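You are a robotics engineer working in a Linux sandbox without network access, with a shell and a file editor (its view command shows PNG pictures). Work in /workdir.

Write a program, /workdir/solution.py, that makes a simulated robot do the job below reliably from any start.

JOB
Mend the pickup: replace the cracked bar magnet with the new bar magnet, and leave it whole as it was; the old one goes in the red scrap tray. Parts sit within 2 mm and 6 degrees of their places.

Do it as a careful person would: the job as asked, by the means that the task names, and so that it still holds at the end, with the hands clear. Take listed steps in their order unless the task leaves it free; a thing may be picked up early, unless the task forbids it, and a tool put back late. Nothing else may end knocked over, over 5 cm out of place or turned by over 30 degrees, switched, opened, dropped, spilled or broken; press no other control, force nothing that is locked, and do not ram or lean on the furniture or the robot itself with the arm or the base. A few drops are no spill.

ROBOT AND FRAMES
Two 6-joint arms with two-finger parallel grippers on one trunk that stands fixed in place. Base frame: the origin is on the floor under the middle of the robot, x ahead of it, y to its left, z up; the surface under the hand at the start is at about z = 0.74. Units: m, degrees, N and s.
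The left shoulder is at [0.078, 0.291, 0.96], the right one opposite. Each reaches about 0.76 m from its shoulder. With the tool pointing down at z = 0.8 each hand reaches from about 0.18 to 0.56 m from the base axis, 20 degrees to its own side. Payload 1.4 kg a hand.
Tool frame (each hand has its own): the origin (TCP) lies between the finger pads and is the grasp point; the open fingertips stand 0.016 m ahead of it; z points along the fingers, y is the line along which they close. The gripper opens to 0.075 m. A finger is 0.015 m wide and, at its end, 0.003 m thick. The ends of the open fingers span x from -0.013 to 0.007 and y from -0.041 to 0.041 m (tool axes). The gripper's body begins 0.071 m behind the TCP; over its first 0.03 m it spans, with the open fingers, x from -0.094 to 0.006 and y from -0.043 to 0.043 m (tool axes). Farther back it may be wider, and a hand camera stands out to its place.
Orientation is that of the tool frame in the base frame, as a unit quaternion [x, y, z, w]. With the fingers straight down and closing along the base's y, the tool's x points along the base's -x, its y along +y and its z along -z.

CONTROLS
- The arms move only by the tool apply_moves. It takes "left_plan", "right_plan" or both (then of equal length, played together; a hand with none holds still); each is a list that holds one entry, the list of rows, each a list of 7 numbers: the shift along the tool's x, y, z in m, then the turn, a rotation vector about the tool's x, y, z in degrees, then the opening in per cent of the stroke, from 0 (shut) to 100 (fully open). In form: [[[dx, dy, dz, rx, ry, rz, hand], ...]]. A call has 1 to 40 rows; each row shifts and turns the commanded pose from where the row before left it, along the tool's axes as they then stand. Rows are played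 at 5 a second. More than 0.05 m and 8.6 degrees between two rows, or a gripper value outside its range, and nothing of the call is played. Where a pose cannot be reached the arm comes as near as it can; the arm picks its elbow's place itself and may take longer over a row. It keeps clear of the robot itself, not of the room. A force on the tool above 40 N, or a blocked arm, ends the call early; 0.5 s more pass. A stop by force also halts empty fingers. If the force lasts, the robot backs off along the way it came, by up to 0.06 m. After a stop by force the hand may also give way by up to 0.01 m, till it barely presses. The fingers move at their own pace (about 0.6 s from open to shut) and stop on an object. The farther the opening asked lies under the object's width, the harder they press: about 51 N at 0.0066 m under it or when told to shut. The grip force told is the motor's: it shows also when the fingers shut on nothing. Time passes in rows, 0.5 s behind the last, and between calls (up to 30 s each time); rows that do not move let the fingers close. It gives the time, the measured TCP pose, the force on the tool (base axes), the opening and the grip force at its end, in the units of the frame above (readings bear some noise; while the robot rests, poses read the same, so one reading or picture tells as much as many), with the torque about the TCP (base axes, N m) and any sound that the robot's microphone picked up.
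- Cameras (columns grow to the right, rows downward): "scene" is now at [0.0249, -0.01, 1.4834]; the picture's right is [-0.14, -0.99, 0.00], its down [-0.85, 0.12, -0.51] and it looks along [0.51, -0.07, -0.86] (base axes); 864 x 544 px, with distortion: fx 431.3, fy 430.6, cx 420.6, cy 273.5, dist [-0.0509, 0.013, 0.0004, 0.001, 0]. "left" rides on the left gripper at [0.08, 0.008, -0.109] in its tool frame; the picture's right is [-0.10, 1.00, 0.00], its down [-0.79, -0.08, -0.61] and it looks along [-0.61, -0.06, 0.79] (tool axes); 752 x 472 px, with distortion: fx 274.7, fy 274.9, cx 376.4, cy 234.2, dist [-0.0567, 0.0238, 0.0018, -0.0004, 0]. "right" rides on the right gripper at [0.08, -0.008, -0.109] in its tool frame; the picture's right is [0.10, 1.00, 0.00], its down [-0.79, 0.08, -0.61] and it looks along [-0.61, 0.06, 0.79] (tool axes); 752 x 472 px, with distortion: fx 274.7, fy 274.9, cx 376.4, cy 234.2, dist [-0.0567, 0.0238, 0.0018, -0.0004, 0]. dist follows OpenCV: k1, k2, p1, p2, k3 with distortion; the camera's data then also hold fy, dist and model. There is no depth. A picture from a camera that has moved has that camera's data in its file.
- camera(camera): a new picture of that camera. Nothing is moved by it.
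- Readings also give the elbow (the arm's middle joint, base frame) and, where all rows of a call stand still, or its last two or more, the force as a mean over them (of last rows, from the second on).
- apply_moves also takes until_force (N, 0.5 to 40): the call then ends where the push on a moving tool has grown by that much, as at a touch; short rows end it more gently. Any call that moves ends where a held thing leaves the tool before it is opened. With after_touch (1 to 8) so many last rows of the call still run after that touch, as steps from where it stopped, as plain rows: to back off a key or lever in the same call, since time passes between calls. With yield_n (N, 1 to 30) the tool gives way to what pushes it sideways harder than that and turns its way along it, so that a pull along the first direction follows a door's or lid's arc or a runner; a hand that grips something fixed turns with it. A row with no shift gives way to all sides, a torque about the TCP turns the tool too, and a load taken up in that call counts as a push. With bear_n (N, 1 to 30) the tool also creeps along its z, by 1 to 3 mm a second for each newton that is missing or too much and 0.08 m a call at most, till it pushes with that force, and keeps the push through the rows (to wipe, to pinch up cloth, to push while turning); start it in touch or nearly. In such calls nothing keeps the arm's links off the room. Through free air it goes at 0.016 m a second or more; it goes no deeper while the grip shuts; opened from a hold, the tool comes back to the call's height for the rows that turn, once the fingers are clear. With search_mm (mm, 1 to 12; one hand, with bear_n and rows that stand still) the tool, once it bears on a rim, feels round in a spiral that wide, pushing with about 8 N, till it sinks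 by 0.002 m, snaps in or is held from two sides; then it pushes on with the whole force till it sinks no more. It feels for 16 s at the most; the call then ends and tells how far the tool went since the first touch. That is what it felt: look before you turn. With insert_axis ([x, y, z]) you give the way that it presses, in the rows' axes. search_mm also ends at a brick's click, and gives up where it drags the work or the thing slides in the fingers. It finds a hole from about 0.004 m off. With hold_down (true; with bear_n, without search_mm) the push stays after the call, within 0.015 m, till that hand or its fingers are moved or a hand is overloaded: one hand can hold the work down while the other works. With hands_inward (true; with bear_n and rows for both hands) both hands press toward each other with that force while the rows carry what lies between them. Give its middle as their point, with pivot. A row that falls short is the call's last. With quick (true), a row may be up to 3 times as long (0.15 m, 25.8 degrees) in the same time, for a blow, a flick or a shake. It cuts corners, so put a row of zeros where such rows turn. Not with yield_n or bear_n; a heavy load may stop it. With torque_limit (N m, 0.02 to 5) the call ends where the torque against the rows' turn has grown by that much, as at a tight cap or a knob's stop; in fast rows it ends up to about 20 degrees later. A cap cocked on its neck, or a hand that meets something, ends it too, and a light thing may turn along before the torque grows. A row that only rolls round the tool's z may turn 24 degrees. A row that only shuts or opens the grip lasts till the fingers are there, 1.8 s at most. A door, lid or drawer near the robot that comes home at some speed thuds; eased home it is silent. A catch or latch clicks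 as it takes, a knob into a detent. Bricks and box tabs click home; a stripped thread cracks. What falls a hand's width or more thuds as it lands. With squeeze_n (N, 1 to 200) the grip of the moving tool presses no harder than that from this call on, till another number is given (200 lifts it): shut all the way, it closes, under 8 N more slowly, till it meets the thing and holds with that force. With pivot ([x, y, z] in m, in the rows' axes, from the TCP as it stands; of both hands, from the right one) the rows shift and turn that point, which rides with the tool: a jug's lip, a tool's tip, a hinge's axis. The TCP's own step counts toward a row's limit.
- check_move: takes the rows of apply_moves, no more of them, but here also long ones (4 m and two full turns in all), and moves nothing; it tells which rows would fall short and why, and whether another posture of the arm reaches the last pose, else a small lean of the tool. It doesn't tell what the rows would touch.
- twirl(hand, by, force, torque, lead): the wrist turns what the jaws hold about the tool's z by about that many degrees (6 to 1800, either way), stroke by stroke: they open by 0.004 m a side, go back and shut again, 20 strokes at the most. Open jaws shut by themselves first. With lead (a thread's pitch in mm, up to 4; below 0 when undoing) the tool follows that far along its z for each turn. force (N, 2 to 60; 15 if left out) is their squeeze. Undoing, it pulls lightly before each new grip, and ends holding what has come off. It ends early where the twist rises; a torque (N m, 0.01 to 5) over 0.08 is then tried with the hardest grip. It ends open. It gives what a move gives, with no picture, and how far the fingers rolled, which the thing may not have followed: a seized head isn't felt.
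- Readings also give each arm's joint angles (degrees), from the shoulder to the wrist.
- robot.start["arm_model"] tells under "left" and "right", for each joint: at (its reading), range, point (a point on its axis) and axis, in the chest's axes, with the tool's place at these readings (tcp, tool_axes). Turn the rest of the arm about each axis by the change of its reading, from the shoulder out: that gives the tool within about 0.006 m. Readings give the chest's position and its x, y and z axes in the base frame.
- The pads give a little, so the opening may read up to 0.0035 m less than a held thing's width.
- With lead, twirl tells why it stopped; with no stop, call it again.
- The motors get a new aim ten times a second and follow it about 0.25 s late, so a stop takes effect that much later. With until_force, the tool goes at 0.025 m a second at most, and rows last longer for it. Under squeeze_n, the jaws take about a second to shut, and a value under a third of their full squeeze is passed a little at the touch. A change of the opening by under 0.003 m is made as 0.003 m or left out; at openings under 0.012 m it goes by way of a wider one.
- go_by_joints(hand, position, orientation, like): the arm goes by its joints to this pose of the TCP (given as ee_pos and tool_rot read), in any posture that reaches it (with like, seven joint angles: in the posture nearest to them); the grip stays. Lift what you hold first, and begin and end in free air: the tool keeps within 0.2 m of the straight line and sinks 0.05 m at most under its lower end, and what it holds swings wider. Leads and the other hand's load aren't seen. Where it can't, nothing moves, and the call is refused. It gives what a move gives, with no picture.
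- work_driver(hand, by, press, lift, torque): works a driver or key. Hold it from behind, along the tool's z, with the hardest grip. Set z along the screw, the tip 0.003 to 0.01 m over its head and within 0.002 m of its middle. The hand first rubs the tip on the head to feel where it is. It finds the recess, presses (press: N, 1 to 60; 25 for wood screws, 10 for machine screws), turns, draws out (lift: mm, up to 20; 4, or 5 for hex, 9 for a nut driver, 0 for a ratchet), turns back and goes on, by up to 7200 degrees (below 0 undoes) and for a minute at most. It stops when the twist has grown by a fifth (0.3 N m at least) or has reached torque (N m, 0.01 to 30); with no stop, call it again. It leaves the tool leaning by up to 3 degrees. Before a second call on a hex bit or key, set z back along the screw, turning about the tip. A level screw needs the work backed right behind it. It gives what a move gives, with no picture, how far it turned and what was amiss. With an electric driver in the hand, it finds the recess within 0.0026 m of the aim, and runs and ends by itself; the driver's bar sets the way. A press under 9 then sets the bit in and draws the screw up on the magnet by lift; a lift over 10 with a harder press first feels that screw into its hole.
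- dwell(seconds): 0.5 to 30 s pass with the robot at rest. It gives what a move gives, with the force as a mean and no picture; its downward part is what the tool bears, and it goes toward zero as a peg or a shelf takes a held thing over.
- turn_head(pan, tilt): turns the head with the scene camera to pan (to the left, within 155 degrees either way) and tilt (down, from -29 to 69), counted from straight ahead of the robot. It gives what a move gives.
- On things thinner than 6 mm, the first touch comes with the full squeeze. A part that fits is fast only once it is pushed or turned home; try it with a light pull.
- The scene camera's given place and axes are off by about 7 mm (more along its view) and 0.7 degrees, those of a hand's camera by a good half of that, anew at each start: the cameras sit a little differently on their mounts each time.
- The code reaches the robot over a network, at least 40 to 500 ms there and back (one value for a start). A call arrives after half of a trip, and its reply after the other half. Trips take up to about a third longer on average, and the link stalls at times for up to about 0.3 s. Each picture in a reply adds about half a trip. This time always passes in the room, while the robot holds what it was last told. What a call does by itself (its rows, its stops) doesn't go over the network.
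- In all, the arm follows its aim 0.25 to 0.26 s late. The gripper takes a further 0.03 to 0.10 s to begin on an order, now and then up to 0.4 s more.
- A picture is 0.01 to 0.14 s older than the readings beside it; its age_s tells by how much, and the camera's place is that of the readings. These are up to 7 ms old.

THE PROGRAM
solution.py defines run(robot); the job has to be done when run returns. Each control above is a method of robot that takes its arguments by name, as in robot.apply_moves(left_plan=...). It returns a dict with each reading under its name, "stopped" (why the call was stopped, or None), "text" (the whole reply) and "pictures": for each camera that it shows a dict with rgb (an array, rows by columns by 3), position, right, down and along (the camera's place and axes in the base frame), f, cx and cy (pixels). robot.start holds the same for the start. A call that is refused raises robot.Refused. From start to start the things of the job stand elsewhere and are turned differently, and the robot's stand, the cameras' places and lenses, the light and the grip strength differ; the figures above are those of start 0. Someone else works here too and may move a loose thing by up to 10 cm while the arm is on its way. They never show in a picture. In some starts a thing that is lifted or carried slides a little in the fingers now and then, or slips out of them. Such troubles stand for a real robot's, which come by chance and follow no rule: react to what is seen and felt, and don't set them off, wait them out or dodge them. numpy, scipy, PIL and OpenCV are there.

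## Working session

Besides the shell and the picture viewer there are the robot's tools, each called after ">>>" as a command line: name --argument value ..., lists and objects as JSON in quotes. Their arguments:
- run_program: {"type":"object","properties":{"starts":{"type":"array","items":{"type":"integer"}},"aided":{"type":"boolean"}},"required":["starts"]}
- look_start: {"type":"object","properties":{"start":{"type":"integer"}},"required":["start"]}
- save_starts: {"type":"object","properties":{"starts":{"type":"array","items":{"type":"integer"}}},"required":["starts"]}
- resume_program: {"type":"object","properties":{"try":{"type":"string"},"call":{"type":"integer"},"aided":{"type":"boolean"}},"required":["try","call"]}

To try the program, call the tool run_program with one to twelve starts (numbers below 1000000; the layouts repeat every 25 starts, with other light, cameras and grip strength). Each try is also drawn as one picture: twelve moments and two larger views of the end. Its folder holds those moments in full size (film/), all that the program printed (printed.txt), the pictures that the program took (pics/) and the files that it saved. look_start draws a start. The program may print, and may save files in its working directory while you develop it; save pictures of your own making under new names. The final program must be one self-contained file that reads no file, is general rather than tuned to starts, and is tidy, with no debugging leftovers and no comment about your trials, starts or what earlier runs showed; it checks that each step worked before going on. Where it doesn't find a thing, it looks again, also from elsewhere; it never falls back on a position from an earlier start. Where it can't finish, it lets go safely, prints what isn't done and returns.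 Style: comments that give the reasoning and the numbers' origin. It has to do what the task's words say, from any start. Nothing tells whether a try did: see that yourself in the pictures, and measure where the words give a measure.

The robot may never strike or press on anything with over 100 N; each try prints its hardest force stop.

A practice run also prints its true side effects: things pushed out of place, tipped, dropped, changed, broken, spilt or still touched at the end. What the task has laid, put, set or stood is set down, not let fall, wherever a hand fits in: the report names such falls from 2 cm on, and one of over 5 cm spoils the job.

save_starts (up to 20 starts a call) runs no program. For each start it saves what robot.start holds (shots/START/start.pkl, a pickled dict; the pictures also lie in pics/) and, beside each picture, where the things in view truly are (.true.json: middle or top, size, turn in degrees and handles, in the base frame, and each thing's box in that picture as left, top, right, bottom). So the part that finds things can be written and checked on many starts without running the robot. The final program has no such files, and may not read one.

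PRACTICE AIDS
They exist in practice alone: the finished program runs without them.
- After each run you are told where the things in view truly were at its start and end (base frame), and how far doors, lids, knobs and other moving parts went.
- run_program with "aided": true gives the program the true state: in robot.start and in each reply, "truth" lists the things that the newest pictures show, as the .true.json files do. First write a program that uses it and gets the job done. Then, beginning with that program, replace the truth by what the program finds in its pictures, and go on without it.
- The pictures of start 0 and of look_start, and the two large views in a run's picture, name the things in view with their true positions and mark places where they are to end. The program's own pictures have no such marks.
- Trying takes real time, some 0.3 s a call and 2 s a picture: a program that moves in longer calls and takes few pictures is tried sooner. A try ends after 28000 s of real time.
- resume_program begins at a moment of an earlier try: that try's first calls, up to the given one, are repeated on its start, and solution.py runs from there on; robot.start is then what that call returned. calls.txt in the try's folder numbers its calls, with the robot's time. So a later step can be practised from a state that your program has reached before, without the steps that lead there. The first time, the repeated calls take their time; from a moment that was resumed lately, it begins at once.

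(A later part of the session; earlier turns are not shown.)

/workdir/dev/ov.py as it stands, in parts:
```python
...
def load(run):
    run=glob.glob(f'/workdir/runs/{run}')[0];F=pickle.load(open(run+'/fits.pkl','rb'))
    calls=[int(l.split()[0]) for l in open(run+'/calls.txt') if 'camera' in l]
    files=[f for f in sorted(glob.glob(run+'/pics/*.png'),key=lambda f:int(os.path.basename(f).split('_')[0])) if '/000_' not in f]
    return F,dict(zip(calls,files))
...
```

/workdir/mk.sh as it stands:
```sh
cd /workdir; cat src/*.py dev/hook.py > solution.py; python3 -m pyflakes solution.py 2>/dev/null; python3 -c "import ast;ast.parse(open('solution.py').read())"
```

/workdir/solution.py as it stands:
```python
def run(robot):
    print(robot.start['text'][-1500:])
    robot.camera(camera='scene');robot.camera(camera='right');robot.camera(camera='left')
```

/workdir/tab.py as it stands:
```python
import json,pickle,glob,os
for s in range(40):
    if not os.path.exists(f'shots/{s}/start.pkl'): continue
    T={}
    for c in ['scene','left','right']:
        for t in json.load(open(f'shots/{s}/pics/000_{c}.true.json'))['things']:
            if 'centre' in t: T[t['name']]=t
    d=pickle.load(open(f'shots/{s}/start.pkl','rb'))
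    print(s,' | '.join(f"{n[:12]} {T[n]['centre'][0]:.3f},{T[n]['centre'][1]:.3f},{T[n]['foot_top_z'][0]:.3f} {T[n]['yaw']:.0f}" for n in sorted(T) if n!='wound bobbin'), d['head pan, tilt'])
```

```bash
cd /workdir && sh mk.sh && ls runs | tail -5 && python3 tab.py 2>/dev/null | head -30
```

```text
016_start1
016_start2
016_start7
016_start8
017_start2
0 magnet rest 0.425,-0.090,0.740 -90 | new bar magn 0.382,0.030,0.740 75 | pickup cover 0.495,0.080,0.768 -90 | pickup leafl 0.678,0.198,0.740 -88 | red scrap tr 0.505,-0.210,0.740 -90 [-8.0, 59.3]
1 magnet rest 0.475,0.060,0.740 -90 | new bar magn 0.523,0.129,0.740 166 | pickup cover 0.545,0.230,0.768 -90 | pickup leafl 0.718,0.386,0.740 -97 | red scrap tr 0.555,-0.060,0.740 -90 [3.0, 55.4]
2 magnet rest 0.475,-0.040,0.740 -90 | new bar magn 0.452,0.205,0.740 -75 | pickup cover 0.545,0.130,0.768 -90 | red scrap tr 0.555,-0.160,0.740 -90 [1.0, 55.7]
3 magnet rest 0.475,-0.040,0.740 -90 | new bar magn 0.404,0.084,0.740 59 | pickup cover 0.545,0.130,0.768 -90 | pickup leafl 0.735,0.264,0.740 -91 | red scrap tr 0.555,-0.160,0.740 -90 [11.4, 48.8]
4 magnet rest 0.475,0.010,0.740 -90 | new bar magn 0.449,0.122,0.740 120 | pickup cover 0.545,0.180,0.768 -90 | pickup leafl 0.739,0.333,0.740 -92 | red scrap tr 0.555,-0.110,0.740 -90 [-0.2, 56.5]
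5 magnet rest 0.475,0.010,0.740 -90 | new bar magn 0.401,0.052,0.740 112 | pickup cover 0.545,0.180,0.768 -90 | pickup leafl 0.748,0.276,0.740 -90 | red scrap tr 0.555,-0.110,0.740 -90 [10.6, 57.4]
6 magnet rest 0.425,0.010,0.740 -90 | new bar magn 0.350,0.196,0.740 58 | pickup cover 0.495,0.180,0.768 -90 | pickup leafl 0.660,0.283,0.740 -94 | red scrap tr 0.505,-0.110,0.740 -90 [2.8, 60.2]
7 magnet rest 0.425,-0.090,0.740 -90 | new bar magn 0.359,-0.141,0.740 -127 | pickup cover 0.495,0.080,0.768 -90 | pickup leafl 0.658,0.256,0.740 -85 | red scrap tr 0.505,-0.210,0.740 -90 [-8.7, 57.7]
8 magnet rest 0.425,-0.090,0.740 -90 | new bar magn 0.544,0.181,0.740 138 | pickup cover 0.495,0.080,0.768 -90 | pickup leafl 0.695,0.213,0.740 -89 | red scrap tr 0.505,-0.210,0.740 -90 [-6.7, 56.1]
9 magnet rest 0.425,-0.040,0.740 -90 | new bar magn 0.540,0.029,0.740 33 | pickup cover 0.495,0.130,0.768 -90 | pickup leafl 0.684,0.294,0.740 -92 | red scrap tr 0.505,-0.160,0.740 -90 [-12.1, 68.8]
10 magnet rest 0.475,-0.040,0.740 -90 | new bar magn 0.453,0.052,0.740 -169 | pickup cover 0.545,0.130,0.768 -90 | red scrap tr 0.555,-0.160,0.740 -90 [3.3, 55.7]
11 magnet rest 0.425,0.010,0.740 -90 | new bar magn 0.358,0.087,0.740 107 | pickup cover 0.495,0.180,0.768 -90 | pickup leafl 0.637,0.329,0.740 -87 | red scrap tr 0.505,-0.110,0.740 -90 [3.0, 59.2]
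12 magnet rest 0.425,-0.040,0.740 -90 | new bar magn 0.384,-0.119,0.740 -163 | pickup cover 0.495,0.130,0.768 -90 | red scrap tr 0.505,-0.160,0.740 -90 [-12.3, 58.1]
13 magnet rest 0.475,0.010,0.740 -90 | new bar magn 0.458,0.241,0.740 -157 | pickup cover 0.545,0.180,0.768 -90 | pickup leafl 0.716,0.339,0.740 -87 | red scrap tr 0.555,-0.110,0.740 -90 [-2.1, 59.7]
14 magnet rest 0.475,0.060,0.740 -90 | new bar magn 0.417,0.087,0.740 -116 | pickup cover 0.545,0.230,0.768 -90 | pickup leafl 0.702,0.362,0.740 -86 | red scrap tr 0.555,-0.060,0.740 -90 [12.2, 56.4]
15 magnet rest 0.475,-0.040,0.740 -90 | new bar magn 0.464,0.058,0.740 -39 | pickup cover 0.545,0.130,0.768 -90 | red scrap tr 0.555,-0.160,0.740 -90 [1.5, 55.4]
16 magnet rest 0.425,0.010,0.740 -90 | new bar magn 0.346,0.155,0.740 -98 | pickup cover 0.495,0.180,0.768 -90 | pickup leafl 0.649,0.246,0.740 -92 | red scrap tr 0.505,-0.110,0.740 -90 [-1.3, 61.1]
17 magnet rest 0.425,0.010,0.740 -90 | new bar magn 0.569,0.017,0.740 85 | pickup cover 0.495,0.180,0.768 -90 | pickup leafl 0.673,0.283,0.740 -90 | red scrap tr 0.505,-0.110,0.740 -90 [-0.5, 56.0]
18 magnet rest 0.425,-0.040,0.740 -90 | new bar magn 0.503,0.016,0.740 -116 | pickup cover 0.495,0.130,0.768 -90 | pickup leafl 0.690,0.246,0.740 -90 | red scrap tr 0.505,-0.160,0.740 -90 [3.2, 56.8]
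19 magnet rest 0.425,-0.140,0.740 -90 | new bar magn 0.370,-0.021,0.740 -43 | pickup cover 0.495,0.030,0.768 -90 | pickup leafl 0.641,0.129,0.740 -89 | red scrap tr 0.463,-0.232,0.740 -4 [-10.4, 60.5]
20 magnet rest 0.425,-0.090,0.740 -90 | new bar magn 0.377,0.033,0.740 156 | pickup cover 0.495,0.080,0.768 -90 | pickup leafl 0.651,0.171,0.740 -93 | red scrap tr 0.505,-0.210,0.740 -90 [-1.6, 52.2]
21 magnet rest 0.475,-0.090,0.740 -90 | new bar magn 0.467,0.058,0.740 -72 | pickup cover 0.545,0.080,0.768 -90 | pickup leafl 0.728,0.193,0.740 -91 | red scrap tr 0.498,-0.187,0.740 0 [-10.4, 57.5]
22 magnet rest 0.475,-0.090,0.740 -90 | new bar magn 0.555,-0.051,0.740 -109 | pickup cover 0.545,0.080,0.768 -90 | pickup leafl 0.698,0.224,0.740 -91 | red scrap tr 0.486,-0.184,0.740 -10 [-2.1, 56.1]
23 magnet rest 0.475,-0.090,0.740 -90 | new bar magn 0.511,-0.033,0.740 159 | pickup cover 0.545,0.080,0.768 -90 | pickup leafl 0.709,0.151,0.740 -96 | red scrap tr 0.480,-0.187,0.740 176 [1.1, 57.5]
24 magnet rest 0.506,-0.046,0.740 -45 | new bar magn 0.381,0.037,0.740 -127 | pickup cover 0.435,0.124,0.768 -45 | pickup leafl 0.417,0.378,0.740 -43 | red scrap tr 0.647,-0.074,0.740 -45 [6.0, 51.5]
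25 magnet rest 0.425,-0.090,0.740 -90 | new bar magn 0.382,0.030,0.740 75 | pickup cover 0.495,0.080,0.768 -90 | pickup leafl 0.678,0.198,0.740 -88 | red scrap tr 0.505,-0.210,0.740 -90 [-7.1, 59.8]
26 magnet rest 0.475,0.060,0.740 -90 | new bar magn 0.523,0.129,0.740 166 | pickup cover 0.545,0.230,0.768 -90 | red scrap tr 0.555,-0.060,0.740 -90 [6.8, 55.6]
27 magnet rest 0.475,-0.040,0.740 -90 | new bar magn 0.452,0.205,0.740 -75 | pickup cover 0.545,0.130,0.768 -90 | red scrap tr 0.555,-0.160,0.740 -90 [-4.7, 57.2]
28 magnet rest 0.475,-0.040,0.740 -90 | new bar magn 0.404,0.084,0.740 59 | pickup cover 0.545,0.130,0.768 -90 | red scrap tr 0.555,-0.160,0.740 -90 [-19.2, 54.0]
29 magnet rest 0.475,0.010,0.740 -90 | new bar magn 0.449,0.122,0.740 120 | pickup cover 0.545,0.180,0.768 -90 | pickup leafl 0.739,0.333,0.740 -92 | red scrap tr 0.555,-0.110,0.740 -90 [-3.8, 57.2]
```

>>> run_program --starts '[0,1,2]'

```text
start 0: the program ran to its end; ended at 433 s after 238 calls; force stops 0; side effects: none; picture: runs/018_start0/film.png
truly, at the start (base frame, m): new bar magnet middle [0.382, 0.03, 0.743], turned 75.0 degrees; wound bobbin middle [0.495, 0.08, 0.782], turned -90.0 degrees; pickup cover middle [0.495, 0.08, 0.779], turned -90.0 degrees; red scrap tray top [0.505, -0.21, 0.744], turned -90.0 degrees; magnet rest middle [0.425, -0.09, 0.744], turned -90.0 degrees; red scrap tray middle [0.505, -0.21, 0.752], turned -90.0 degrees; pickup leaflet middle [0.678, 0.198, 0.873], turned -88.0 degrees
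truly, at the end (base frame, m): new bar magnet middle [0.397, 0.084, 0.743], turned 75.0 degrees; wound bobbin middle [0.479, 0.248, 0.746], turned -90.0 degrees; pickup cover middle [0.4, 0.203, 0.751], turned -90.0 degrees; cracked bar magnet middle [0.51, -0.212, 0.747], turned 179.0 degrees; red scrap tray top [0.505, -0.21, 0.744], turned -90.0 degrees; red scrap tray middle [0.505, -0.21, 0.752], turned -90.0 degrees; magnet rest middle [0.425, -0.09, 0.744], turned -90.0 degrees
77 there is no clear way for the right hand
161 the left hand does not settle over its goal
223 the left hand does not settle over its goal

start 1: the program ran to its end; ended at 372 s after 162 calls; force stops 0; side effects: none; picture: runs/018_start1/film.png
truly, at the start (base frame, m): new bar magnet middle [0.523, 0.129, 0.743], turned 166.0 degrees; wound bobbin middle [0.545, 0.23, 0.782], turned -90.0 degrees; pickup cover middle [0.545, 0.23, 0.779], turned -90.0 degrees; red scrap tray top [0.555, -0.06, 0.744], turned -90.0 degrees; magnet rest middle [0.475, 0.06, 0.744], turned -90.0 degrees; red scrap tray middle [0.555, -0.06, 0.752], turned -90.0 degrees; pickup leaflet middle [0.718, 0.386, 0.873], turned -97.0 degrees
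truly, at the end (base frame, m): new bar magnet middle [0.523, 0.129, 0.743], turned 166.0 degrees; wound bobbin middle [0.538, 0.384, 0.746], turned -90.0 degrees; pickup cover middle [0.457, 0.366, 0.751], turned -90.0 degrees; cracked bar magnet middle [0.461, -0.279, 0.743], turned -1.0 degrees; red scrap tray top [0.555, -0.06, 0.744], turned -90.0 degrees
103 the right arm stopped: stopped in row 5 (right hand): the arm was blocked; the commanded pose is now the measured one
124 the right hand does not see the cracked magnet where it was
147 the right hand does not see the tray where it was

start 2: the program ran to its end; ended at 608 s after 340 calls; force stops 0; side effects: none; picture: runs/018_start2/film.png
truly, at the start (base frame, m): new bar magnet middle [0.452, 0.205, 0.743], turned -75.0 degrees; wound bobbin middle [0.545, 0.13, 0.782], turned -90.0 degrees; pickup cover middle [0.545, 0.13, 0.779], turned -90.0 degrees; red scrap tray top [0.555, -0.16, 0.744], turned -90.0 degrees; magnet rest middle [0.475, -0.04, 0.744], turned -90.0 degrees; red scrap tray middle [0.555, -0.16, 0.752], turned -90.0 degrees
truly, at the end (base frame, m): new bar magnet middle [0.444, 0.429, 0.743], turned -75.0 degrees; wound bobbin middle [0.417, 0.312, 0.746], turned -91.0 degrees; pickup cover middle [0.559, 0.271, 0.751], turned -90.0 degrees; cracked bar magnet middle [0.569, -0.159, 0.747], turned 0.0 degrees; red scrap tray top [0.555, -0.16, 0.744], turned -90.0 degrees
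202 the left hand does not settle over its goal
267 the left hand does not settle over its goal
325 the left hand does not settle over its goal
```

```bash
cd /workdir && sed -n '/PICK cracked/,$p' runs/018_start0/log.txt | awk '$1>=70' | cut -c1-170 | head -190
```

```text
 70   132       see P1      0.73   0.8   0.9  -0.5  -0.0  -0.0  -0.2
 71   134     nudge   2.7   0.2   4.4 |  -0.0  -0.5  -0.2  left   1.2  -0.3   2.4 |  -0.2  -0.3  -0.2  F  -0.3  -0.1  -0.5
 72   134       see P1      0.74   0.5   0.3   0.4   0.1   0.1   0.0
 73   136     nudge   1.4  -0.8  -6.3 |  -0.2  -0.5  -0.1  left   0.8  -0.6  -4.9 |  -0.3  -0.4  -0.0  F  -0.3   0.9   0.2
 74   138   grip 0.0 -> 11.4
 76   142     move    0.0   0.0  30.5 |   0.0   0.0   0.0  left  -2.0  -1.2  -4.8 |  -0.4   0.4   0.2  F   0.0   0.3  -2.3
 77   142       see magnet  0.74   4.4   0.3   0.8  -0.1  -1.5   0.1
 77   142 LAY 514.3 -197.9 744.0   0.0   0.0 179.8
 77   142   travel right err   8.0  11.3  -4.5  -2.8   1.5  -1.9
 77   142 TROUBLE there is no clear way for the right hand
 78   144 LAY 370.0 -40.0 740.0   0.0   0.0 -89.8
 78   144   travel right err   8.0  11.3  -4.5  -2.8   1.5  -1.9
 81   153       see magnet  0.82   4.1   0.2   0.4  -0.0  -1.1   0.0
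 82   155     move    0.9   0.1 -12.2 |  -0.3  -0.3   0.1  left  -0.3  -0.4  -0.8 |  -0.2   0.1   0.1  F   0.5   0.5   0.2
 82   155     nudge   0.9   0.1 -12.2 |  -0.3  -0.3   0.1  left  -0.3  -0.4  -0.8 |  -0.2   0.1   0.1  F   0.5   0.5   0.2
 83   157     move   -0.3  -0.4 -10.8 |  -0.2   0.1   0.1  left  -0.1   0.1  -3.1 |  -0.2   0.1  -0.0  F   0.0  -0.2   3.4
 83   157     nudge  -0.3  -0.4 -10.8 |  -0.2   0.1   0.1  left  -0.1   0.1  -3.1 |  -0.2   0.1  -0.0  F   0.0  -0.2   3.4
 84   159     move   -0.1   0.1  -7.1 |  -0.2   0.1  -0.0  left  -0.1  -0.3  -6.6 |  -0.3   0.2  -0.1  F  -0.7  -0.9   6.5
 84   159     nudge  -0.1   0.1  -7.1 |  -0.2   0.1  -0.0  left  -0.1  -0.3  -6.6 |  -0.3   0.2  -0.1  F  -0.7  -0.9   6.5
 86   162   grip 21.0 -> 21.6
 87   164     move    0.0   0.0  26.0 |   0.0   0.0   0.0  left  -2.4  -1.4  -0.8 |  -0.6   1.0  -0.2  F  -0.1   0.6  -1.7
 88   164       see magnet  0.87  -1.3  -0.0  -0.1  -1.7  -0.7  -0.0
 89   167     move    0.0   0.0  77.6 |   0.0   0.0   0.0  left   0.9   1.4   0.6 |   0.1  -0.1   0.1  F   0.7   0.0  -1.3
 89   167   travel right err   6.8  10.7  -4.4  -2.1  -0.1  -1.9
 92   175 SURVEY pickup 505 95 -90; leaflet 607 211 -88; tray 514 -198 -90; rest 434 -77 -90; new magnet 390 44 -105; cracked magnet 370 -40 -89; bobbin 488 266 -90; cove
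 92   175 PICK cracked magnet right lean 30 ends False at 369.9 -40.5 740.0   0.0   0.0 -89.4
 93   182   grip 21.0 -> 21.6
 93   182   travel right err   6.8  10.7  -4.4  -2.1  -0.1  -1.9
 95   188       see magnet  0.94  -1.8   0.1   0.3   0.8  -0.6  -0.5
 96   191     move    4.5   7.4 -25.2 |   0.9  -2.7   0.3  left  -0.6  -0.7  -0.3 |  -0.0  -0.1  -0.3  F   0.7   0.0   1.1
 97   191       see magnet  0.82   0.1  -0.4  -0.9  -0.4   0.1   0.1
 98   191       see magnet  0.84  -0.2  -0.1  -0.1  -0.4   0.0   0.1
 99   193     move   -0.5  -0.7 -14.3 |   0.2   0.7  -0.1  left  -0.0   0.1  -0.5 |   0.1   0.3  -0.1  F  -0.5  -0.7   1.4
 99   193     nudge  -0.5  -0.7 -14.3 |   0.2   0.7  -0.1  left  -0.0   0.1  -0.5 |   0.1   0.3  -0.1  F  -0.5  -0.7   1.4
100   193       see magnet  0.77   1.1   0.2   0.0  -0.1   0.3  -0.0
101   195     move    0.2  -1.1  -9.5 |   0.4   0.4  -0.1  left   0.9  -0.7  -2.6 |  -0.2  -0.3  -0.1  F  -1.1  -0.9   4.2
101   195     nudge   0.2  -1.1  -9.5 |   0.4   0.4  -0.1  left   0.9  -0.7  -2.6 |  -0.2  -0.3  -0.1  F  -1.1  -0.9   4.2
102   198     nudge   0.9  -0.7  -6.6 |  -0.2  -0.3  -0.1  left   1.5  -1.0  -6.2 |  -1.5   0.8  -0.1  F  -1.8  -2.8   9.8
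103   199   grip 0.0 -> 11.7
105   203     move    0.0   0.0  20.0 |   0.0   0.0  -0.0  left  -1.6  -0.9   0.4 |  -0.4   0.6  -0.0  F  -0.2  -0.3  -1.8
106   203       see magnet  0.76   3.1   0.2   1.2  -0.1  -2.0   0.1
106   203 LAY 514.2 -198.1 744.0   0.0   0.0 179.7
106   203   travel right err   7.1  10.3  -3.7  -1.9  -0.2  -1.9
109   212       see magnet  0.78   3.5   0.3   1.5  -0.1  -2.1   0.1
109   212       see tray    0.67   4.4  -0.1  -1.5   1.6  -2.0   0.6
110   215     move    3.4  -4.6 -29.9 |  -1.9  -3.0  -0.2  left  -3.5   0.0  -2.2 |  -0.5  -0.0   0.3  F  -0.7   0.2   1.8
111   217     move   -3.5   0.0 -11.2 |  -0.5  -0.0   0.3  left   0.4   1.2   0.7 |   0.1   0.2   0.0  F   0.5   0.1   0.6
111   217     nudge  -3.5   0.0 -11.2 |  -0.5  -0.0   0.3  left   0.4   1.2   0.7 |   0.1   0.2   0.0  F   0.5   0.1   0.6
112   219     move    0.4   1.2  -9.3 |   0.1   0.2   0.0  left  -1.1   0.5  -5.7 |   0.2   0.3   0.2  F  -2.1  -1.1   3.1
112   219     nudge   0.4   1.2  -9.3 |   0.1   0.2   0.0  left  -1.1   0.5  -5.7 |   0.2   0.3   0.2  F  -2.1  -1.1   3.1
114   222   grip 21.0 -> 20.7
115   224     move    0.0   0.0  26.0 |  -0.0  -0.0   0.0  left  -2.7  -0.8  -1.9 |  -0.2   0.8   0.2  F  -0.3   0.2  -1.1
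116   224       see magnet  0.91   0.1  -0.1   3.6  -0.6  -1.2  -0.1
116   224   travel right err   8.1   8.5  -5.4  -0.5   0.3  -1.9
117   231 PICK new magnet left lean 10 ends False at 390.2  43.8 740.0  -0.0  -0.0 -104.6
118   233   grip 21.0 -> 23.4
118   233   travel left err   7.7  12.4   3.5  -2.0  -1.6   1.5
120   240       see magnet  0.87  -5.9   2.0  12.8   1.6   0.2  -0.7
121   242     move    6.6  -0.7 -12.8 |  -1.6  -2.9  -1.3  left  -1.0   2.2  -3.6 |   0.6   0.2   0.3  F   1.6  -2.0   0.3
122   242       see magnet  0.84  -1.3   1.5  -1.5  -0.4  -0.2   0.2
123   245     nudge   1.0   3.1  -9.1 |   0.5   0.6   0.5  left   0.5   1.1  -1.0 |   1.1   1.4   0.1  F   0.8  -1.8  -0.6
124   245       see magnet  0.85  -0.5   0.4  -0.9   0.0  -0.2   0.2
125   245       see magnet  0.85   0.2   0.0  -0.3   0.1  -0.1   0.0
126   247     move    1.0   1.3 -11.2 |   0.8   1.3   0.3  left   0.9  -1.3   3.4 |  -0.2   0.1  -0.0  F  -1.6   0.8   1.3
126   247     nudge   1.0   1.3 -11.2 |   0.8   1.3   0.3  left   0.9  -1.3   3.4 |  -0.2   0.1  -0.0  F  -1.6   0.8   1.3
127   247       see magnet  0.84  -1.9  -0.1  -1.8  -0.2  -0.2  -0.1
128   249     nudge   1.4   0.6  -7.4 |  -0.3   0.4  -0.1  left  -0.7   0.5  -0.8 |   0.2   1.0  -0.2  F  -0.2  -0.4  -0.4
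129   251     nudge  -0.7   0.5  -4.8 |   0.2   1.0  -0.2  left  -2.0   0.8  -3.6 |   0.4   1.3  -0.2  F   0.0  -0.7   4.6
130   252   grip 0.0 -> 11.7
132   256     move    0.0   0.0  20.0 |   0.0  -0.0  -0.0  left  -1.8   0.8   0.0 |   0.2   0.1  -0.2  F  -0.8  -0.2  -1.6
133   256       see magnet  0.78   3.8   0.3   1.4  -0.1   2.8  -0.5
133   256 INSERT
133   256   travel left err   8.7  11.9  -4.6  -1.3  -0.6   1.5
136   262       see magnet  0.71   1.5   0.3   1.5  -0.1  -1.4  -0.3
136   262       see P0      0.85  -1.6  -1.2  -6.2  -1.9   0.9  -0.0
137   265     move    0.6  -4.6 -23.5 |   5.1   1.9   0.0  left   0.2  -0.6  -1.1 |   0.2  -0.1  -0.3  F  -2.8   2.2   0.2
138   265       see magnet  0.69  -1.7   0.4   1.9  -0.1  -6.9  -0.1
138   265       see P0      0.82   1.8  -1.1   1.6   0.2   0.2  -0.4
139   268     move   -1.1  -7.4  -7.1 |   5.9  -0.2  -0.9  left  -0.2  -2.9  -4.6 |  -0.2   0.2  -0.3  F  -3.8   3.3   1.5
139   268     nudge  -1.1  -7.4  -7.1 |   5.9  -0.2  -0.9  left  -0.2  -2.9  -4.6 |  -0.2   0.2  -0.3  F  -3.8   3.3   1.5
140   268       see magnet  0.64   3.5   0.3   1.7  -0.0   2.6  -0.5
140   268       see P0      0.83   0.0   0.7   1.5  -0.1   0.2  -0.1
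141   270     move    0.6   4.6  -3.1 |  -9.5   0.2   0.0  left   0.4   1.2   2.9 |  -0.9  -0.4   0.2  F   3.6  -1.5  -0.9
141   270     nudge   0.6   4.6  -3.1 |  -9.5   0.2   0.0  left   0.4   1.2   2.9 |  -0.9  -0.4   0.2  F   3.6  -1.5  -0.9
142   270       see magnet  0.70   0.0   0.4   1.8  -0.0  -4.0  -0.2
142   270       see P0      0.80  -0.8   0.1  -1.5   0.1  -0.6   0.3
143   273     move    0.4  -2.7   1.7 |   5.2  -0.4   0.2  left  -1.4  -0.2  -0.5 |   0.9   0.5   0.1  F  -3.0   2.8   1.0
143   273     nudge   0.4  -2.7   1.7 |   5.2  -0.4   0.2  left  -1.4  -0.2  -0.5 |   0.9   0.5   0.1  F  -3.0   2.8   1.0
144   273       see magnet  0.66  -1.7   0.4   2.6  -0.1  -5.4  -0.0
144   273       see P0      0.82   1.2  -0.6   0.4  -0.0   0.3  -0.2
145   275     move   -2.0  -3.8  -1.1 |   2.7   0.5  -0.3  left  -1.8  -2.7  -3.5 |  -0.3   0.1  -0.4  F  -1.2   2.6   1.5
145   275     nudge  -2.0  -3.8  -1.1 |   2.7   0.5  -0.3  left  -1.8  -2.7  -3.5 |  -0.3   0.1  -0.4  F  -1.2   2.6   1.5
146   275       see magnet  0.59  -3.0   0.4   3.1  -0.0  -6.8   0.2
146   275       see P0      0.82   0.2  -0.2   0.6  -0.1   0.1  -0.1
147   277     nudge  -2.0  -4.5  -3.5 |   1.1   0.2  -0.8  left  -1.8  -4.0  -3.9 |   0.1   0.9  -0.2  F  -1.8   2.9   4.0
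148   277       see magnet  0.72   3.5   0.3   1.8  -0.0   2.6  -0.6
148   277       see P0      0.83   0.2  -0.1  -0.0   0.2   0.0  -0.1
149   280     move   -2.0   4.6  -2.7 |  -9.3   0.7   0.3  left  -0.4   2.3   7.6 |  -0.1  -0.6  -0.1  F   3.4   0.3   3.3
149   280     nudge  -2.0   4.6  -2.7 |  -9.3   0.7   0.3  left  -0.4   2.3   7.6 |  -0.1  -0.6  -0.1  F   3.4   0.3   3.3
150   280       see magnet  0.64   3.2   0.3   3.0  -0.0  -2.7  -0.4
150   280       see P0      0.78   0.4  -0.8  -1.6  -0.1  -0.5   0.2
151   283     move   -1.1   0.7   5.3 |   4.6  -0.5  -0.1  left  -0.8   1.2   3.4 |   1.2   0.3   0.0  F  -2.5   3.2   4.1
151   283     nudge  -1.1   0.7   5.3 |   4.6  -0.5  -0.1  left  -0.8   1.2   3.4 |   1.2   0.3   0.0  F  -2.5   3.2   4.1
152   283       see magnet  0.65   1.4   0.3   3.0  -0.0  -6.7  -0.2
152   283       see P0      0.79  -0.6  -0.1   0.3   0.0   0.4   0.1
153   285     move   -0.9  -1.4   3.7 |   5.5   0.2  -0.1  left  -1.0  -0.1  -0.7 |  -0.3   0.3  -0.0  F  -1.6   2.8   3.0
153   285     nudge  -0.9  -1.4   3.7 |   5.5   0.2  -0.1  left  -1.0  -0.1  -0.7 |  -0.3   0.3  -0.0  F  -1.6   2.8   3.0
154   285       see magnet  0.64  -1.3   0.4   3.9  -0.1 -10.1   0.1
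154   285       see P0      0.80  -0.4   0.3   1.2  -0.2   0.3  -0.2
155   288     move   -0.6  -3.3  -0.7 |   3.4   0.5  -0.5  left  -1.5  -1.9  -3.6 |  -0.1   0.2   0.1  F  -2.8   3.1   4.1
155   288     nudge  -0.6  -3.3  -0.7 |   3.4   0.5  -0.5  left  -1.5  -1.9  -3.6 |  -0.1   0.2   0.1  F  -2.8   3.1   4.1
156   288       see magnet  0.63  -2.4   0.4   4.2  -0.1 -11.6   0.0
156   288       see P0      0.80   0.5   0.6   1.1  -0.0  -0.0  -0.0
157   290     nudge  -0.8  -3.7  -3.2 |   1.4   0.3   0.1  left  -0.0  -3.0  -3.5 |   0.6   0.9  -0.2  F   0.4   2.8   5.1
158   290       see magnet  0.63   4.0   0.2   2.6  -0.0  -3.7  -0.4
158   290       see P0      0.83   0.5  -0.2  -0.1   0.1  -0.1   0.0
159   293     move   -0.1   4.6  -1.2 |  -7.4   0.7   0.1  left   1.0   2.2   7.2 |  -1.5  -0.3   0.5  F   2.9  -0.9   5.8
159   293     nudge  -0.1   4.6  -1.2 |  -7.4   0.7   0.1  left   1.0   2.2   7.2 |  -1.5  -0.3   0.5  F   2.9  -0.9   5.8
160   293       see magnet  0.47   3.5   0.1   4.0  -0.0  -9.8  -0.1
160   293       see P0      0.83  -0.8  -0.6  -1.2   0.0  -0.2   0.1
161   295     move    0.5   1.2   5.0 |   4.4  -0.3   0.4  left   0.6   2.0   4.5 |   1.9  -0.6   0.2  F   0.9   2.4   6.5
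161   295     nudge   0.5   1.2   5.0 |   4.4  -0.3   0.4  left   0.6   2.0   4.5 |   1.9  -0.6   0.2  F   0.9   2.4   6.5
161   295 TROUBLE the left hand does not settle over its goal
162   297 LAY 370.0 120.0 740.0  -0.0  -0.0 -105.0
162   297   travel left err   9.1  14.3  -0.8  -2.3  -2.5   2.1
166   308       see magnet  0.83   4.0   0.3   4.1  -0.0 -11.2  -0.5
167   310     move    1.7   0.9 -11.4 |   0.9  -1.0   0.7  left   0.7  -1.0  -0.3 |   0.1  -0.1  -0.2  F  -0.4   0.2   0.7
167   310     nudge   1.7   0.9 -11.4 |   0.9  -1.0   0.7  left   0.7  -1.0  -0.3 |   0.1  -0.1  -0.2  F  -0.4   0.2   0.7
168   312     move    0.7  -1.0 -10.3 |   0.1  -0.1  -0.2  left   0.5  -1.1  -7.6 |  -0.5   0.1   0.0  F  -1.0   1.1   6.5
168   312     nudge   0.7  -1.0 -10.3 |   0.1  -0.1  -0.2  left   0.5  -1.1  -7.6 |  -0.5   0.1   0.0  F  -1.0   1.1   6.5
170   315   grip 21.0 -> 20.7
171   317     move    0.0   0.0  26.0 |  -0.0  -0.0   0.0  left  -2.2   0.9  -0.4 |   0.5   0.8   0.2  F  -0.8  -0.7  -0.9
172   317       see magnet  0.82  -3.3  -0.2   8.2  -0.2   2.6  -0.0
173   320     move    0.0   0.0  84.4 |   0.0  -0.0  -0.0  left  -0.2  -1.4  -0.7 |  -0.1  -0.1   0.0  F   0.4   0.0  -0.9
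173   320   travel left err   9.4  15.9  -9.0  -4.8  -1.9   2.1
176   329 SURVEY pickup 505 95 -90; leaflet 607 211 -88; tray 514 -198 -90; rest 434 -77 -90; new magnet 363 117 -104; cracked magnet 516 -203 180; bobbin 488 266 -90; co
176   329 PICK new magnet left lean 15 ends False at 362.6 116.8 740.0  -0.0  -0.0 -104.2
177   334   grip 21.0 -> 20.7
177   334   travel left err   9.4  15.9  -9.0  -4.8  -1.9   2.1
179   342       see magnet  0.87  -7.5   3.9  -1.7  -1.1   2.4  -0.5
180   344     move   13.4  -1.0 -28.5 |   1.5  -0.9  -0.9  left   3.2   0.2   1.1 |   0.1  -0.5   0.3  F  -1.9   0.6   0.4
181   344       see magnet  0.79  -2.8   0.7  -2.0   0.3  -0.1  -0.3
182   346     nudge   4.4   2.8  -4.9 |  -0.0  -0.7  -0.0  left  -3.6   2.8  -1.5 |   0.7   0.6   0.0  F   0.8  -0.2  -0.2
183   346       see magnet  0.81  -1.2   0.4  -0.1  -0.4   0.3  -0.0
184   348     nudge  -2.7   3.6  -1.7 |   1.1   0.9   0.0  left   0.2  -0.2   0.7 |   0.8   0.5  -0.0  F  -0.1  -0.9   1.1
185   348       see magnet  0.85  -0.5  -0.1   0.7   0.1  -0.0   0.0
186   348       see magnet  0.85  -0.1   0.0   0.1   0.0   0.1  -0.0
187   351     move    0.2   0.4  -7.5 |   0.8   0.4  -0.0  left   1.0  -1.1  -1.1 |  -0.0   0.1  -0.0  F  -0.3   0.9   1.4
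187   351     nudge   0.2   0.4  -7.5 |   0.8   0.4  -0.0  left   1.0  -1.1  -1.1 |  -0.0   0.1  -0.0  F  -0.3   0.9   1.4
188   351       see magnet  0.88   0.4  -0.5  -0.3  -0.1  -0.3  -0.0
189   353     move    0.5  -1.3 -10.4 |  -0.3   0.3  -0.1  left   0.5  -0.7  -0.2 |  -0.2  -0.2   0.0  F  -1.7   0.8   0.8
189   353     nudge   0.5  -1.3 -10.4 |  -0.3   0.3  -0.1  left   0.5  -0.7  -0.2 |  -0.2  -0.2   0.0  F  -1.7   0.8   0.8
190   355     nudge   0.5  -0.7  -4.2 |  -0.2  -0.2   0.0  left  -1.6   0.9  -1.6 |   0.2   0.4  -0.1  F  -0.1  -0.3   4.4
191   357     nudge  -1.6   0.9  -5.6 |   0.2   0.4  -0.1  left  -1.6   0.9  -5.5 |   0.2   0.4  -0.1  F   0.3  -1.7   6.6
192   358   grip 0.0 -> 11.7
194   362     move    0.0   0.0  20.0 |   0.0   0.0   0.0  left  -3.3   2.3  -1.0 |   0.4   0.6  -0.0  F  -0.5  -0.2  -1.2
195   362       see magnet  0.81   3.0   0.2   2.6  -0.1  -2.6  -0.3
195   362 INSERT
195   362   travel left err   8.8  18.9  -5.9  -7.6  -2.6   2.1
198   370       see magnet  0.80   3.2   0.2   2.4  -0.1  -2.6  -0.3
198   370       see P0      0.85  -0.6   2.3  -5.1   0.3  -4.9   0.4
199   372     move    3.5   7.6 -22.0 |  -4.9  -0.5   0.9  left  -0.8  -1.2  -0.9 |  -0.5  -0.2  -0.1  F   2.8  -1.9  -1.3
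200   372       see magnet  0.79   3.4   0.2   2.3  -0.1  -2.7  -0.3
200   372       see P0      0.81   1.6  -0.5  -0.8  -0.1  -0.6  -0.1
201   375     nudge  -1.2  -2.0  -8.6 |  -1.1  -0.2  -0.2  left  -1.7  -0.2  -3.8 |  -0.9   0.3  -0.1  F   2.4  -1.2   0.5
202   375       see magnet  0.71  -0.6   0.3   3.0  -0.1  -7.6  -0.0
202   375       see P0      0.78   1.3  -0.5  -0.0   0.1  -0.0  -0.1
203   377     move   -2.4  -6.6  -4.7 |   3.9   0.2  -0.5  left  -1.3  -4.0   1.4 |   0.5   0.2  -0.5  F  -2.0   1.5   0.4
203   377     nudge  -2.4  -6.6  -4.7 |   3.9   0.2  -0.5  left  -1.3  -4.0   1.4 |   0.5   0.2  -0.5  F  -2.0   1.5   0.4
204   377       see magnet  0.66   1.1   0.3   3.1  -0.0  -4.6  -0.2
204   377       see P0      0.82   0.7  -0.4   0.3  -0.1   0.5  -0.1
205   379     move   -1.6  -2.7   1.7 |  -2.0   0.3  -0.4  left  -1.0  -1.9   0.4 |  -1.4   0.2   0.1  F  -0.1   0.5  -0.7
205   379     nudge  -1.6  -2.7   1.7 |  -2.0   0.3  -0.4  left  -1.0  -1.9   0.4 |  -1.4   0.2   0.1  F  -0.1   0.5  -0.7
206   379       see magnet  0.69   0.1   0.3   3.3  -0.0  -6.1  -0.1
206   379       see P0      0.81   0.3  -0.0   0.6  -0.1  -0.3  -0.1
207   382     nudge  -0.9  -3.2   0.7 |  -0.2   0.3  -0.1  left  -0.8  -0.1  -0.1 |   0.6   0.3  -0.2  F   1.5   1.3  -1.6
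208   382       see magnet  0.72  -2.4   0.4   3.5  -0.1  -9.2   0.1
208   382       see P0      0.82   0.3  -0.1   0.1   0.1   0.1   0.1
209   384     move   -1.0  -3.7  -0.6 |   3.8   0.3  -0.2  left   1.2  -2.8  -2.1 |  -0.4   0.1   0.1  F  -3.5   3.8   1.6
209   384     nudge  -1.0  -3.7  -0.6 |   3.8   0.3  -0.2  left   1.2  -2.8  -2.1 |  -0.4   0.1   0.1  F  -3.5   3.8   1.6
210   384       see magnet  0.69   3.0   0.2   2.5  -0.0  -2.9  -0.4
210   384       see P0      0.83  -0.2   0.1   0.1  -0.1   0.2  -0.2
211   386     move    1.5   4.1  -0.6 |  -6.4   0.2   0.3  left   1.5   2.1   3.2 |  -0.4  -0.6   0.2  F   3.5  -1.8   0.4
211   386     nudge   1.5   4.1  -0.6 |  -6.4   0.2   0.3  left   1.5   2.1   3.2 |  -0.4  -0.6   0.2  F   3.5  -1.8   0.4
212   386       see magnet  0.70  -1.1   0.4   3.4  -0.1  -7.7  -0.1
212   386       see P0      0.80  -0.3   0.1  -0.6   0.1  -0.4   0.2
213   389     move    1.4  -2.5   1.6 |   4.0  -0.7   0.1  left   1.6  -1.2  -0.4 |   0.4  -0.4  -0.1  F  -3.8   1.9   0.6
213   389     nudge   1.4  -2.5   1.6 |   4.0  -0.7   0.1  left   1.6  -1.2  -0.4 |   0.4  -0.4  -0.1  F  -3.8   1.9   0.6
214   389       see magnet  0.73   2.7   0.3   2.7  -0.0  -2.8  -0.4
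214   389       see P0      0.83   0.2  -0.1   0.1   0.1   0.3  -0.1
```

```bash
cd /workdir && python3 dev/ov.py 018_start0 3 3 133:275,110,475,290 136:275,110,475,290 138:275,110,475,290 198:275,110,475,290 202:275,110,475,290 208:275,110,475,290
```

```text
(no output)
```

View /workdir/pics/m1.png

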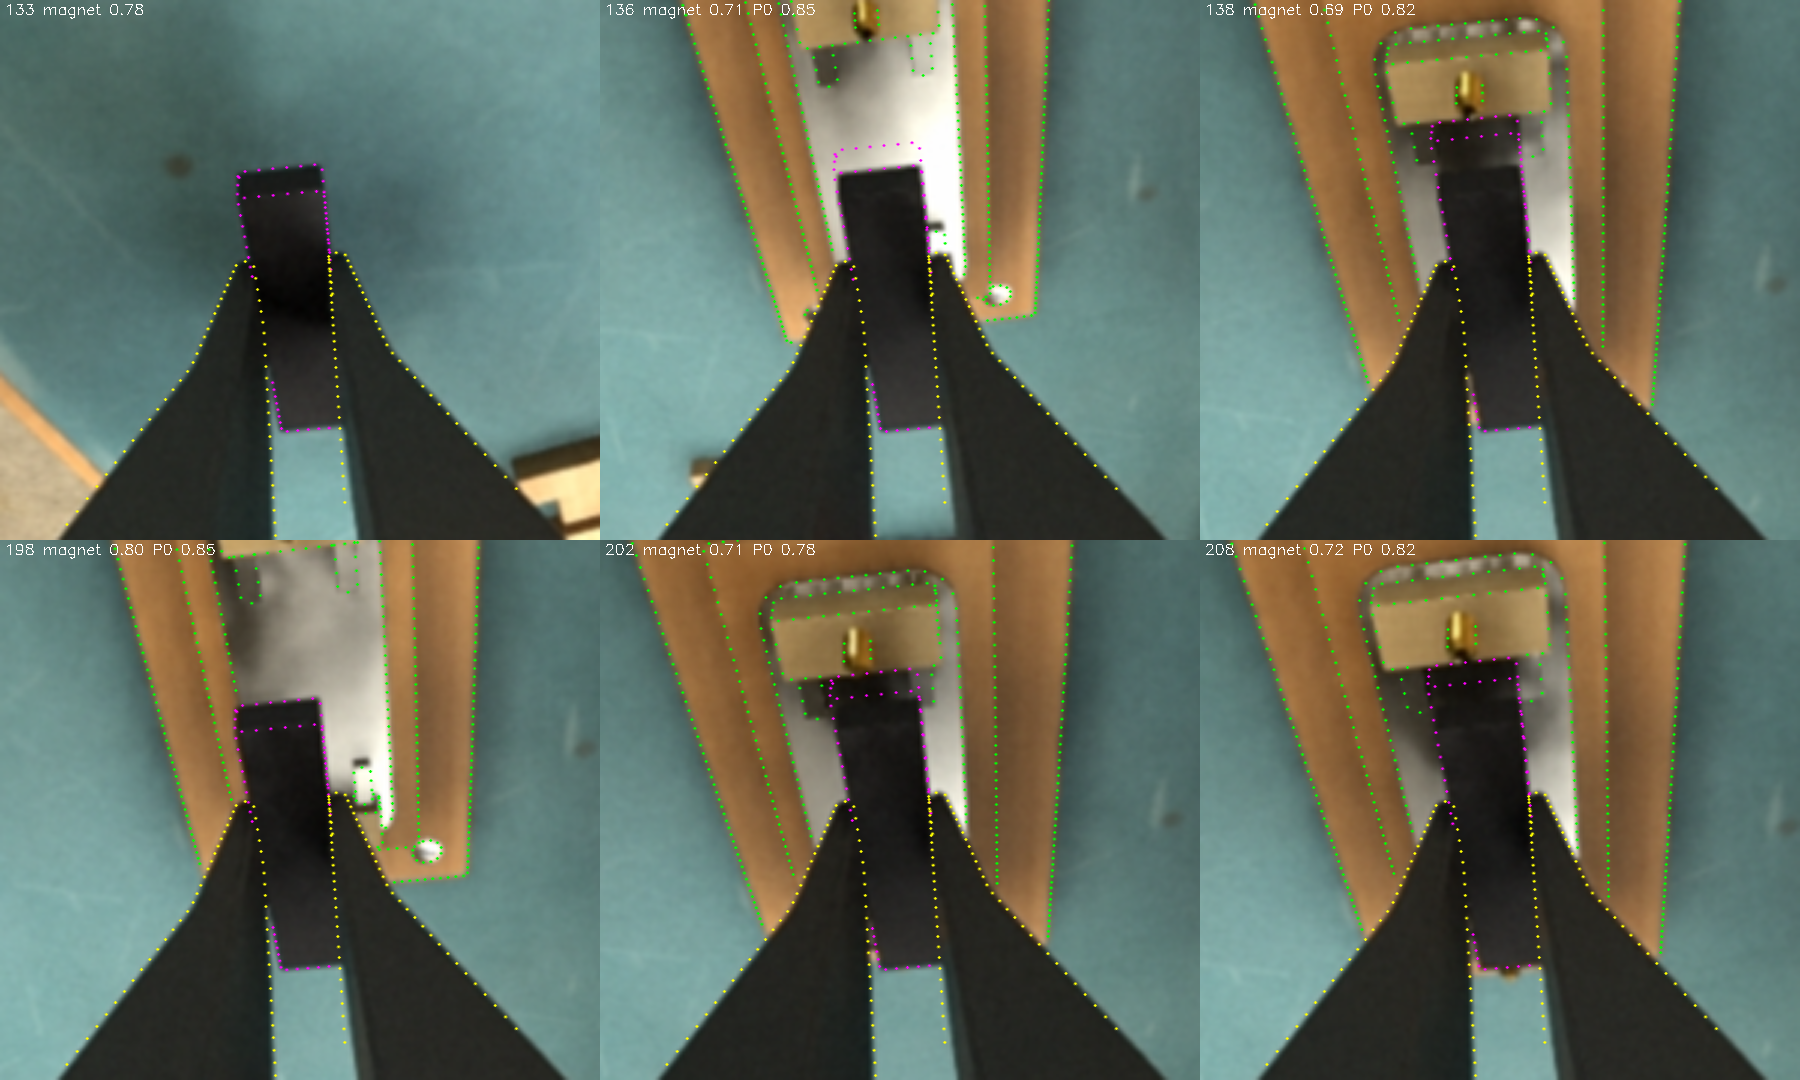

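```bash
cd /workdir && python3 -c "
import json
d=json.load(open('shots/0/pics/000_scene.true.json'))
for t in d['things']:print(t)
print([k for k in d])"; ls runs/018_start0 runs/018_start0/pics | head -30; sed -n '68,78p' runs/018_start0/calls.txt | cut -c1-200; grep -n "see fingers" runs/018_start*/log.txt
```

```text
{'name': 'new bar magnet', 'centre': [0.382, 0.03, 0.743], 'size': [0.056, 0.012, 0.006], 'yaw': 75.0, 'tilt': 0, 'foot_top_z': [0.74, 0.746], 'box': [350, 306, 382, 317]}
{'name': 'wound bobbin', 'centre': [0.495, 0.08, 0.782], 'size': [0.08, 0.029, 0.012], 'yaw': -90.0, 'tilt': 0, 'foot_top_z': [0.776, 0.788], 'box': [319, 248, 347, 254]}
{'name': 'pickup cover', 'centre': [0.495, 0.08, 0.779], 'size': [0.087, 0.036, 0.022], 'yaw': -90.0, 'tilt': 0, 'foot_top_z': [0.768, 0.79], 'box': [310, 241, 357, 267]}
{'name': 'red scrap tray', 'top': [0.505, -0.21, 0.744], 'size': [0.124, 0.084], 'yaw': -90.0}
{'name': 'magnet rest', 'centre': [0.425, -0.09, 0.744], 'size': [0.05, 0.032, 0.008], 'yaw': -90.0, 'tilt': 0, 'foot_top_z': [0.74, 0.748], 'box': [412, 274, 440, 293]}
{'name': 'red scrap tray', 'centre': [0.505, -0.21, 0.752], 'size': [0.13, 0.09, 0.024], 'yaw': -90.0, 'tilt': 0, 'foot_top_z': [0.74, 0.764], 'box': [443, 223, 512, 265]}
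{'name': 'pickup leaflet', 'centre': [0.678, 0.198, 0.873], 'size': [0.42, 0.193, 0.265], 'yaw': -88.0, 'tilt': 0, 'foot_top_z': [0.74, 1.005], 'box': [116, 67, 380, 250]}
['time_s', 'things']
runs/018_start0:
calls.txt
film
film.png
fits.pkl
log.txt
pics
printed.txt
solution.py

runs/018_start0/pics:
000_left.json
000_left.png
000_right.json
000_right.png
000_scene.json
000_scene.png
006_scene.json
006_scene.png
011_left.json
011_left.png
013_left.json
013_left.png
016_left.json
016_left.png
018_left.json
018_left.png
023_left.json
023_left.png
028_left.json
68 129.7 s camera
69 131.9 s apply_moves
70 131.9 s camera
71 134.0 s apply_moves
72 134.1 s camera
73 136.2 s apply_moves
74 137.6 s apply_moves
75 139.6 s apply_moves
76 141.8 s apply_moves
77 141.8 s camera
78 143.6 s apply_moves
runs/018_start0/log.txt:1:  0     0       see fingers 0.86   8.6  -1.3  -8.9   0.6   0.3  -0.3
runs/018_start0/log.txt:2:  0     0       see fingers 0.80   2.5   0.5 -10.9   0.1  -0.1   0.2
runs/018_start1/log.txt:1:  0     0       see fingers 0.92   5.1   4.0   3.0  -0.1   0.4  -0.1
runs/018_start1/log.txt:2:  0     0       see fingers 0.81   6.6  -0.8  -9.8   0.2   0.3   0.0
runs/018_start2/log.txt:1:  0     0       see fingers 0.84   0.6  -2.1  -3.0  -0.2  -0.0  -0.0
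runs/018_start2/log.txt:2:  0     0       see fingers 0.88  -7.0   0.6  -0.1   0.1   0.2   0.2
```

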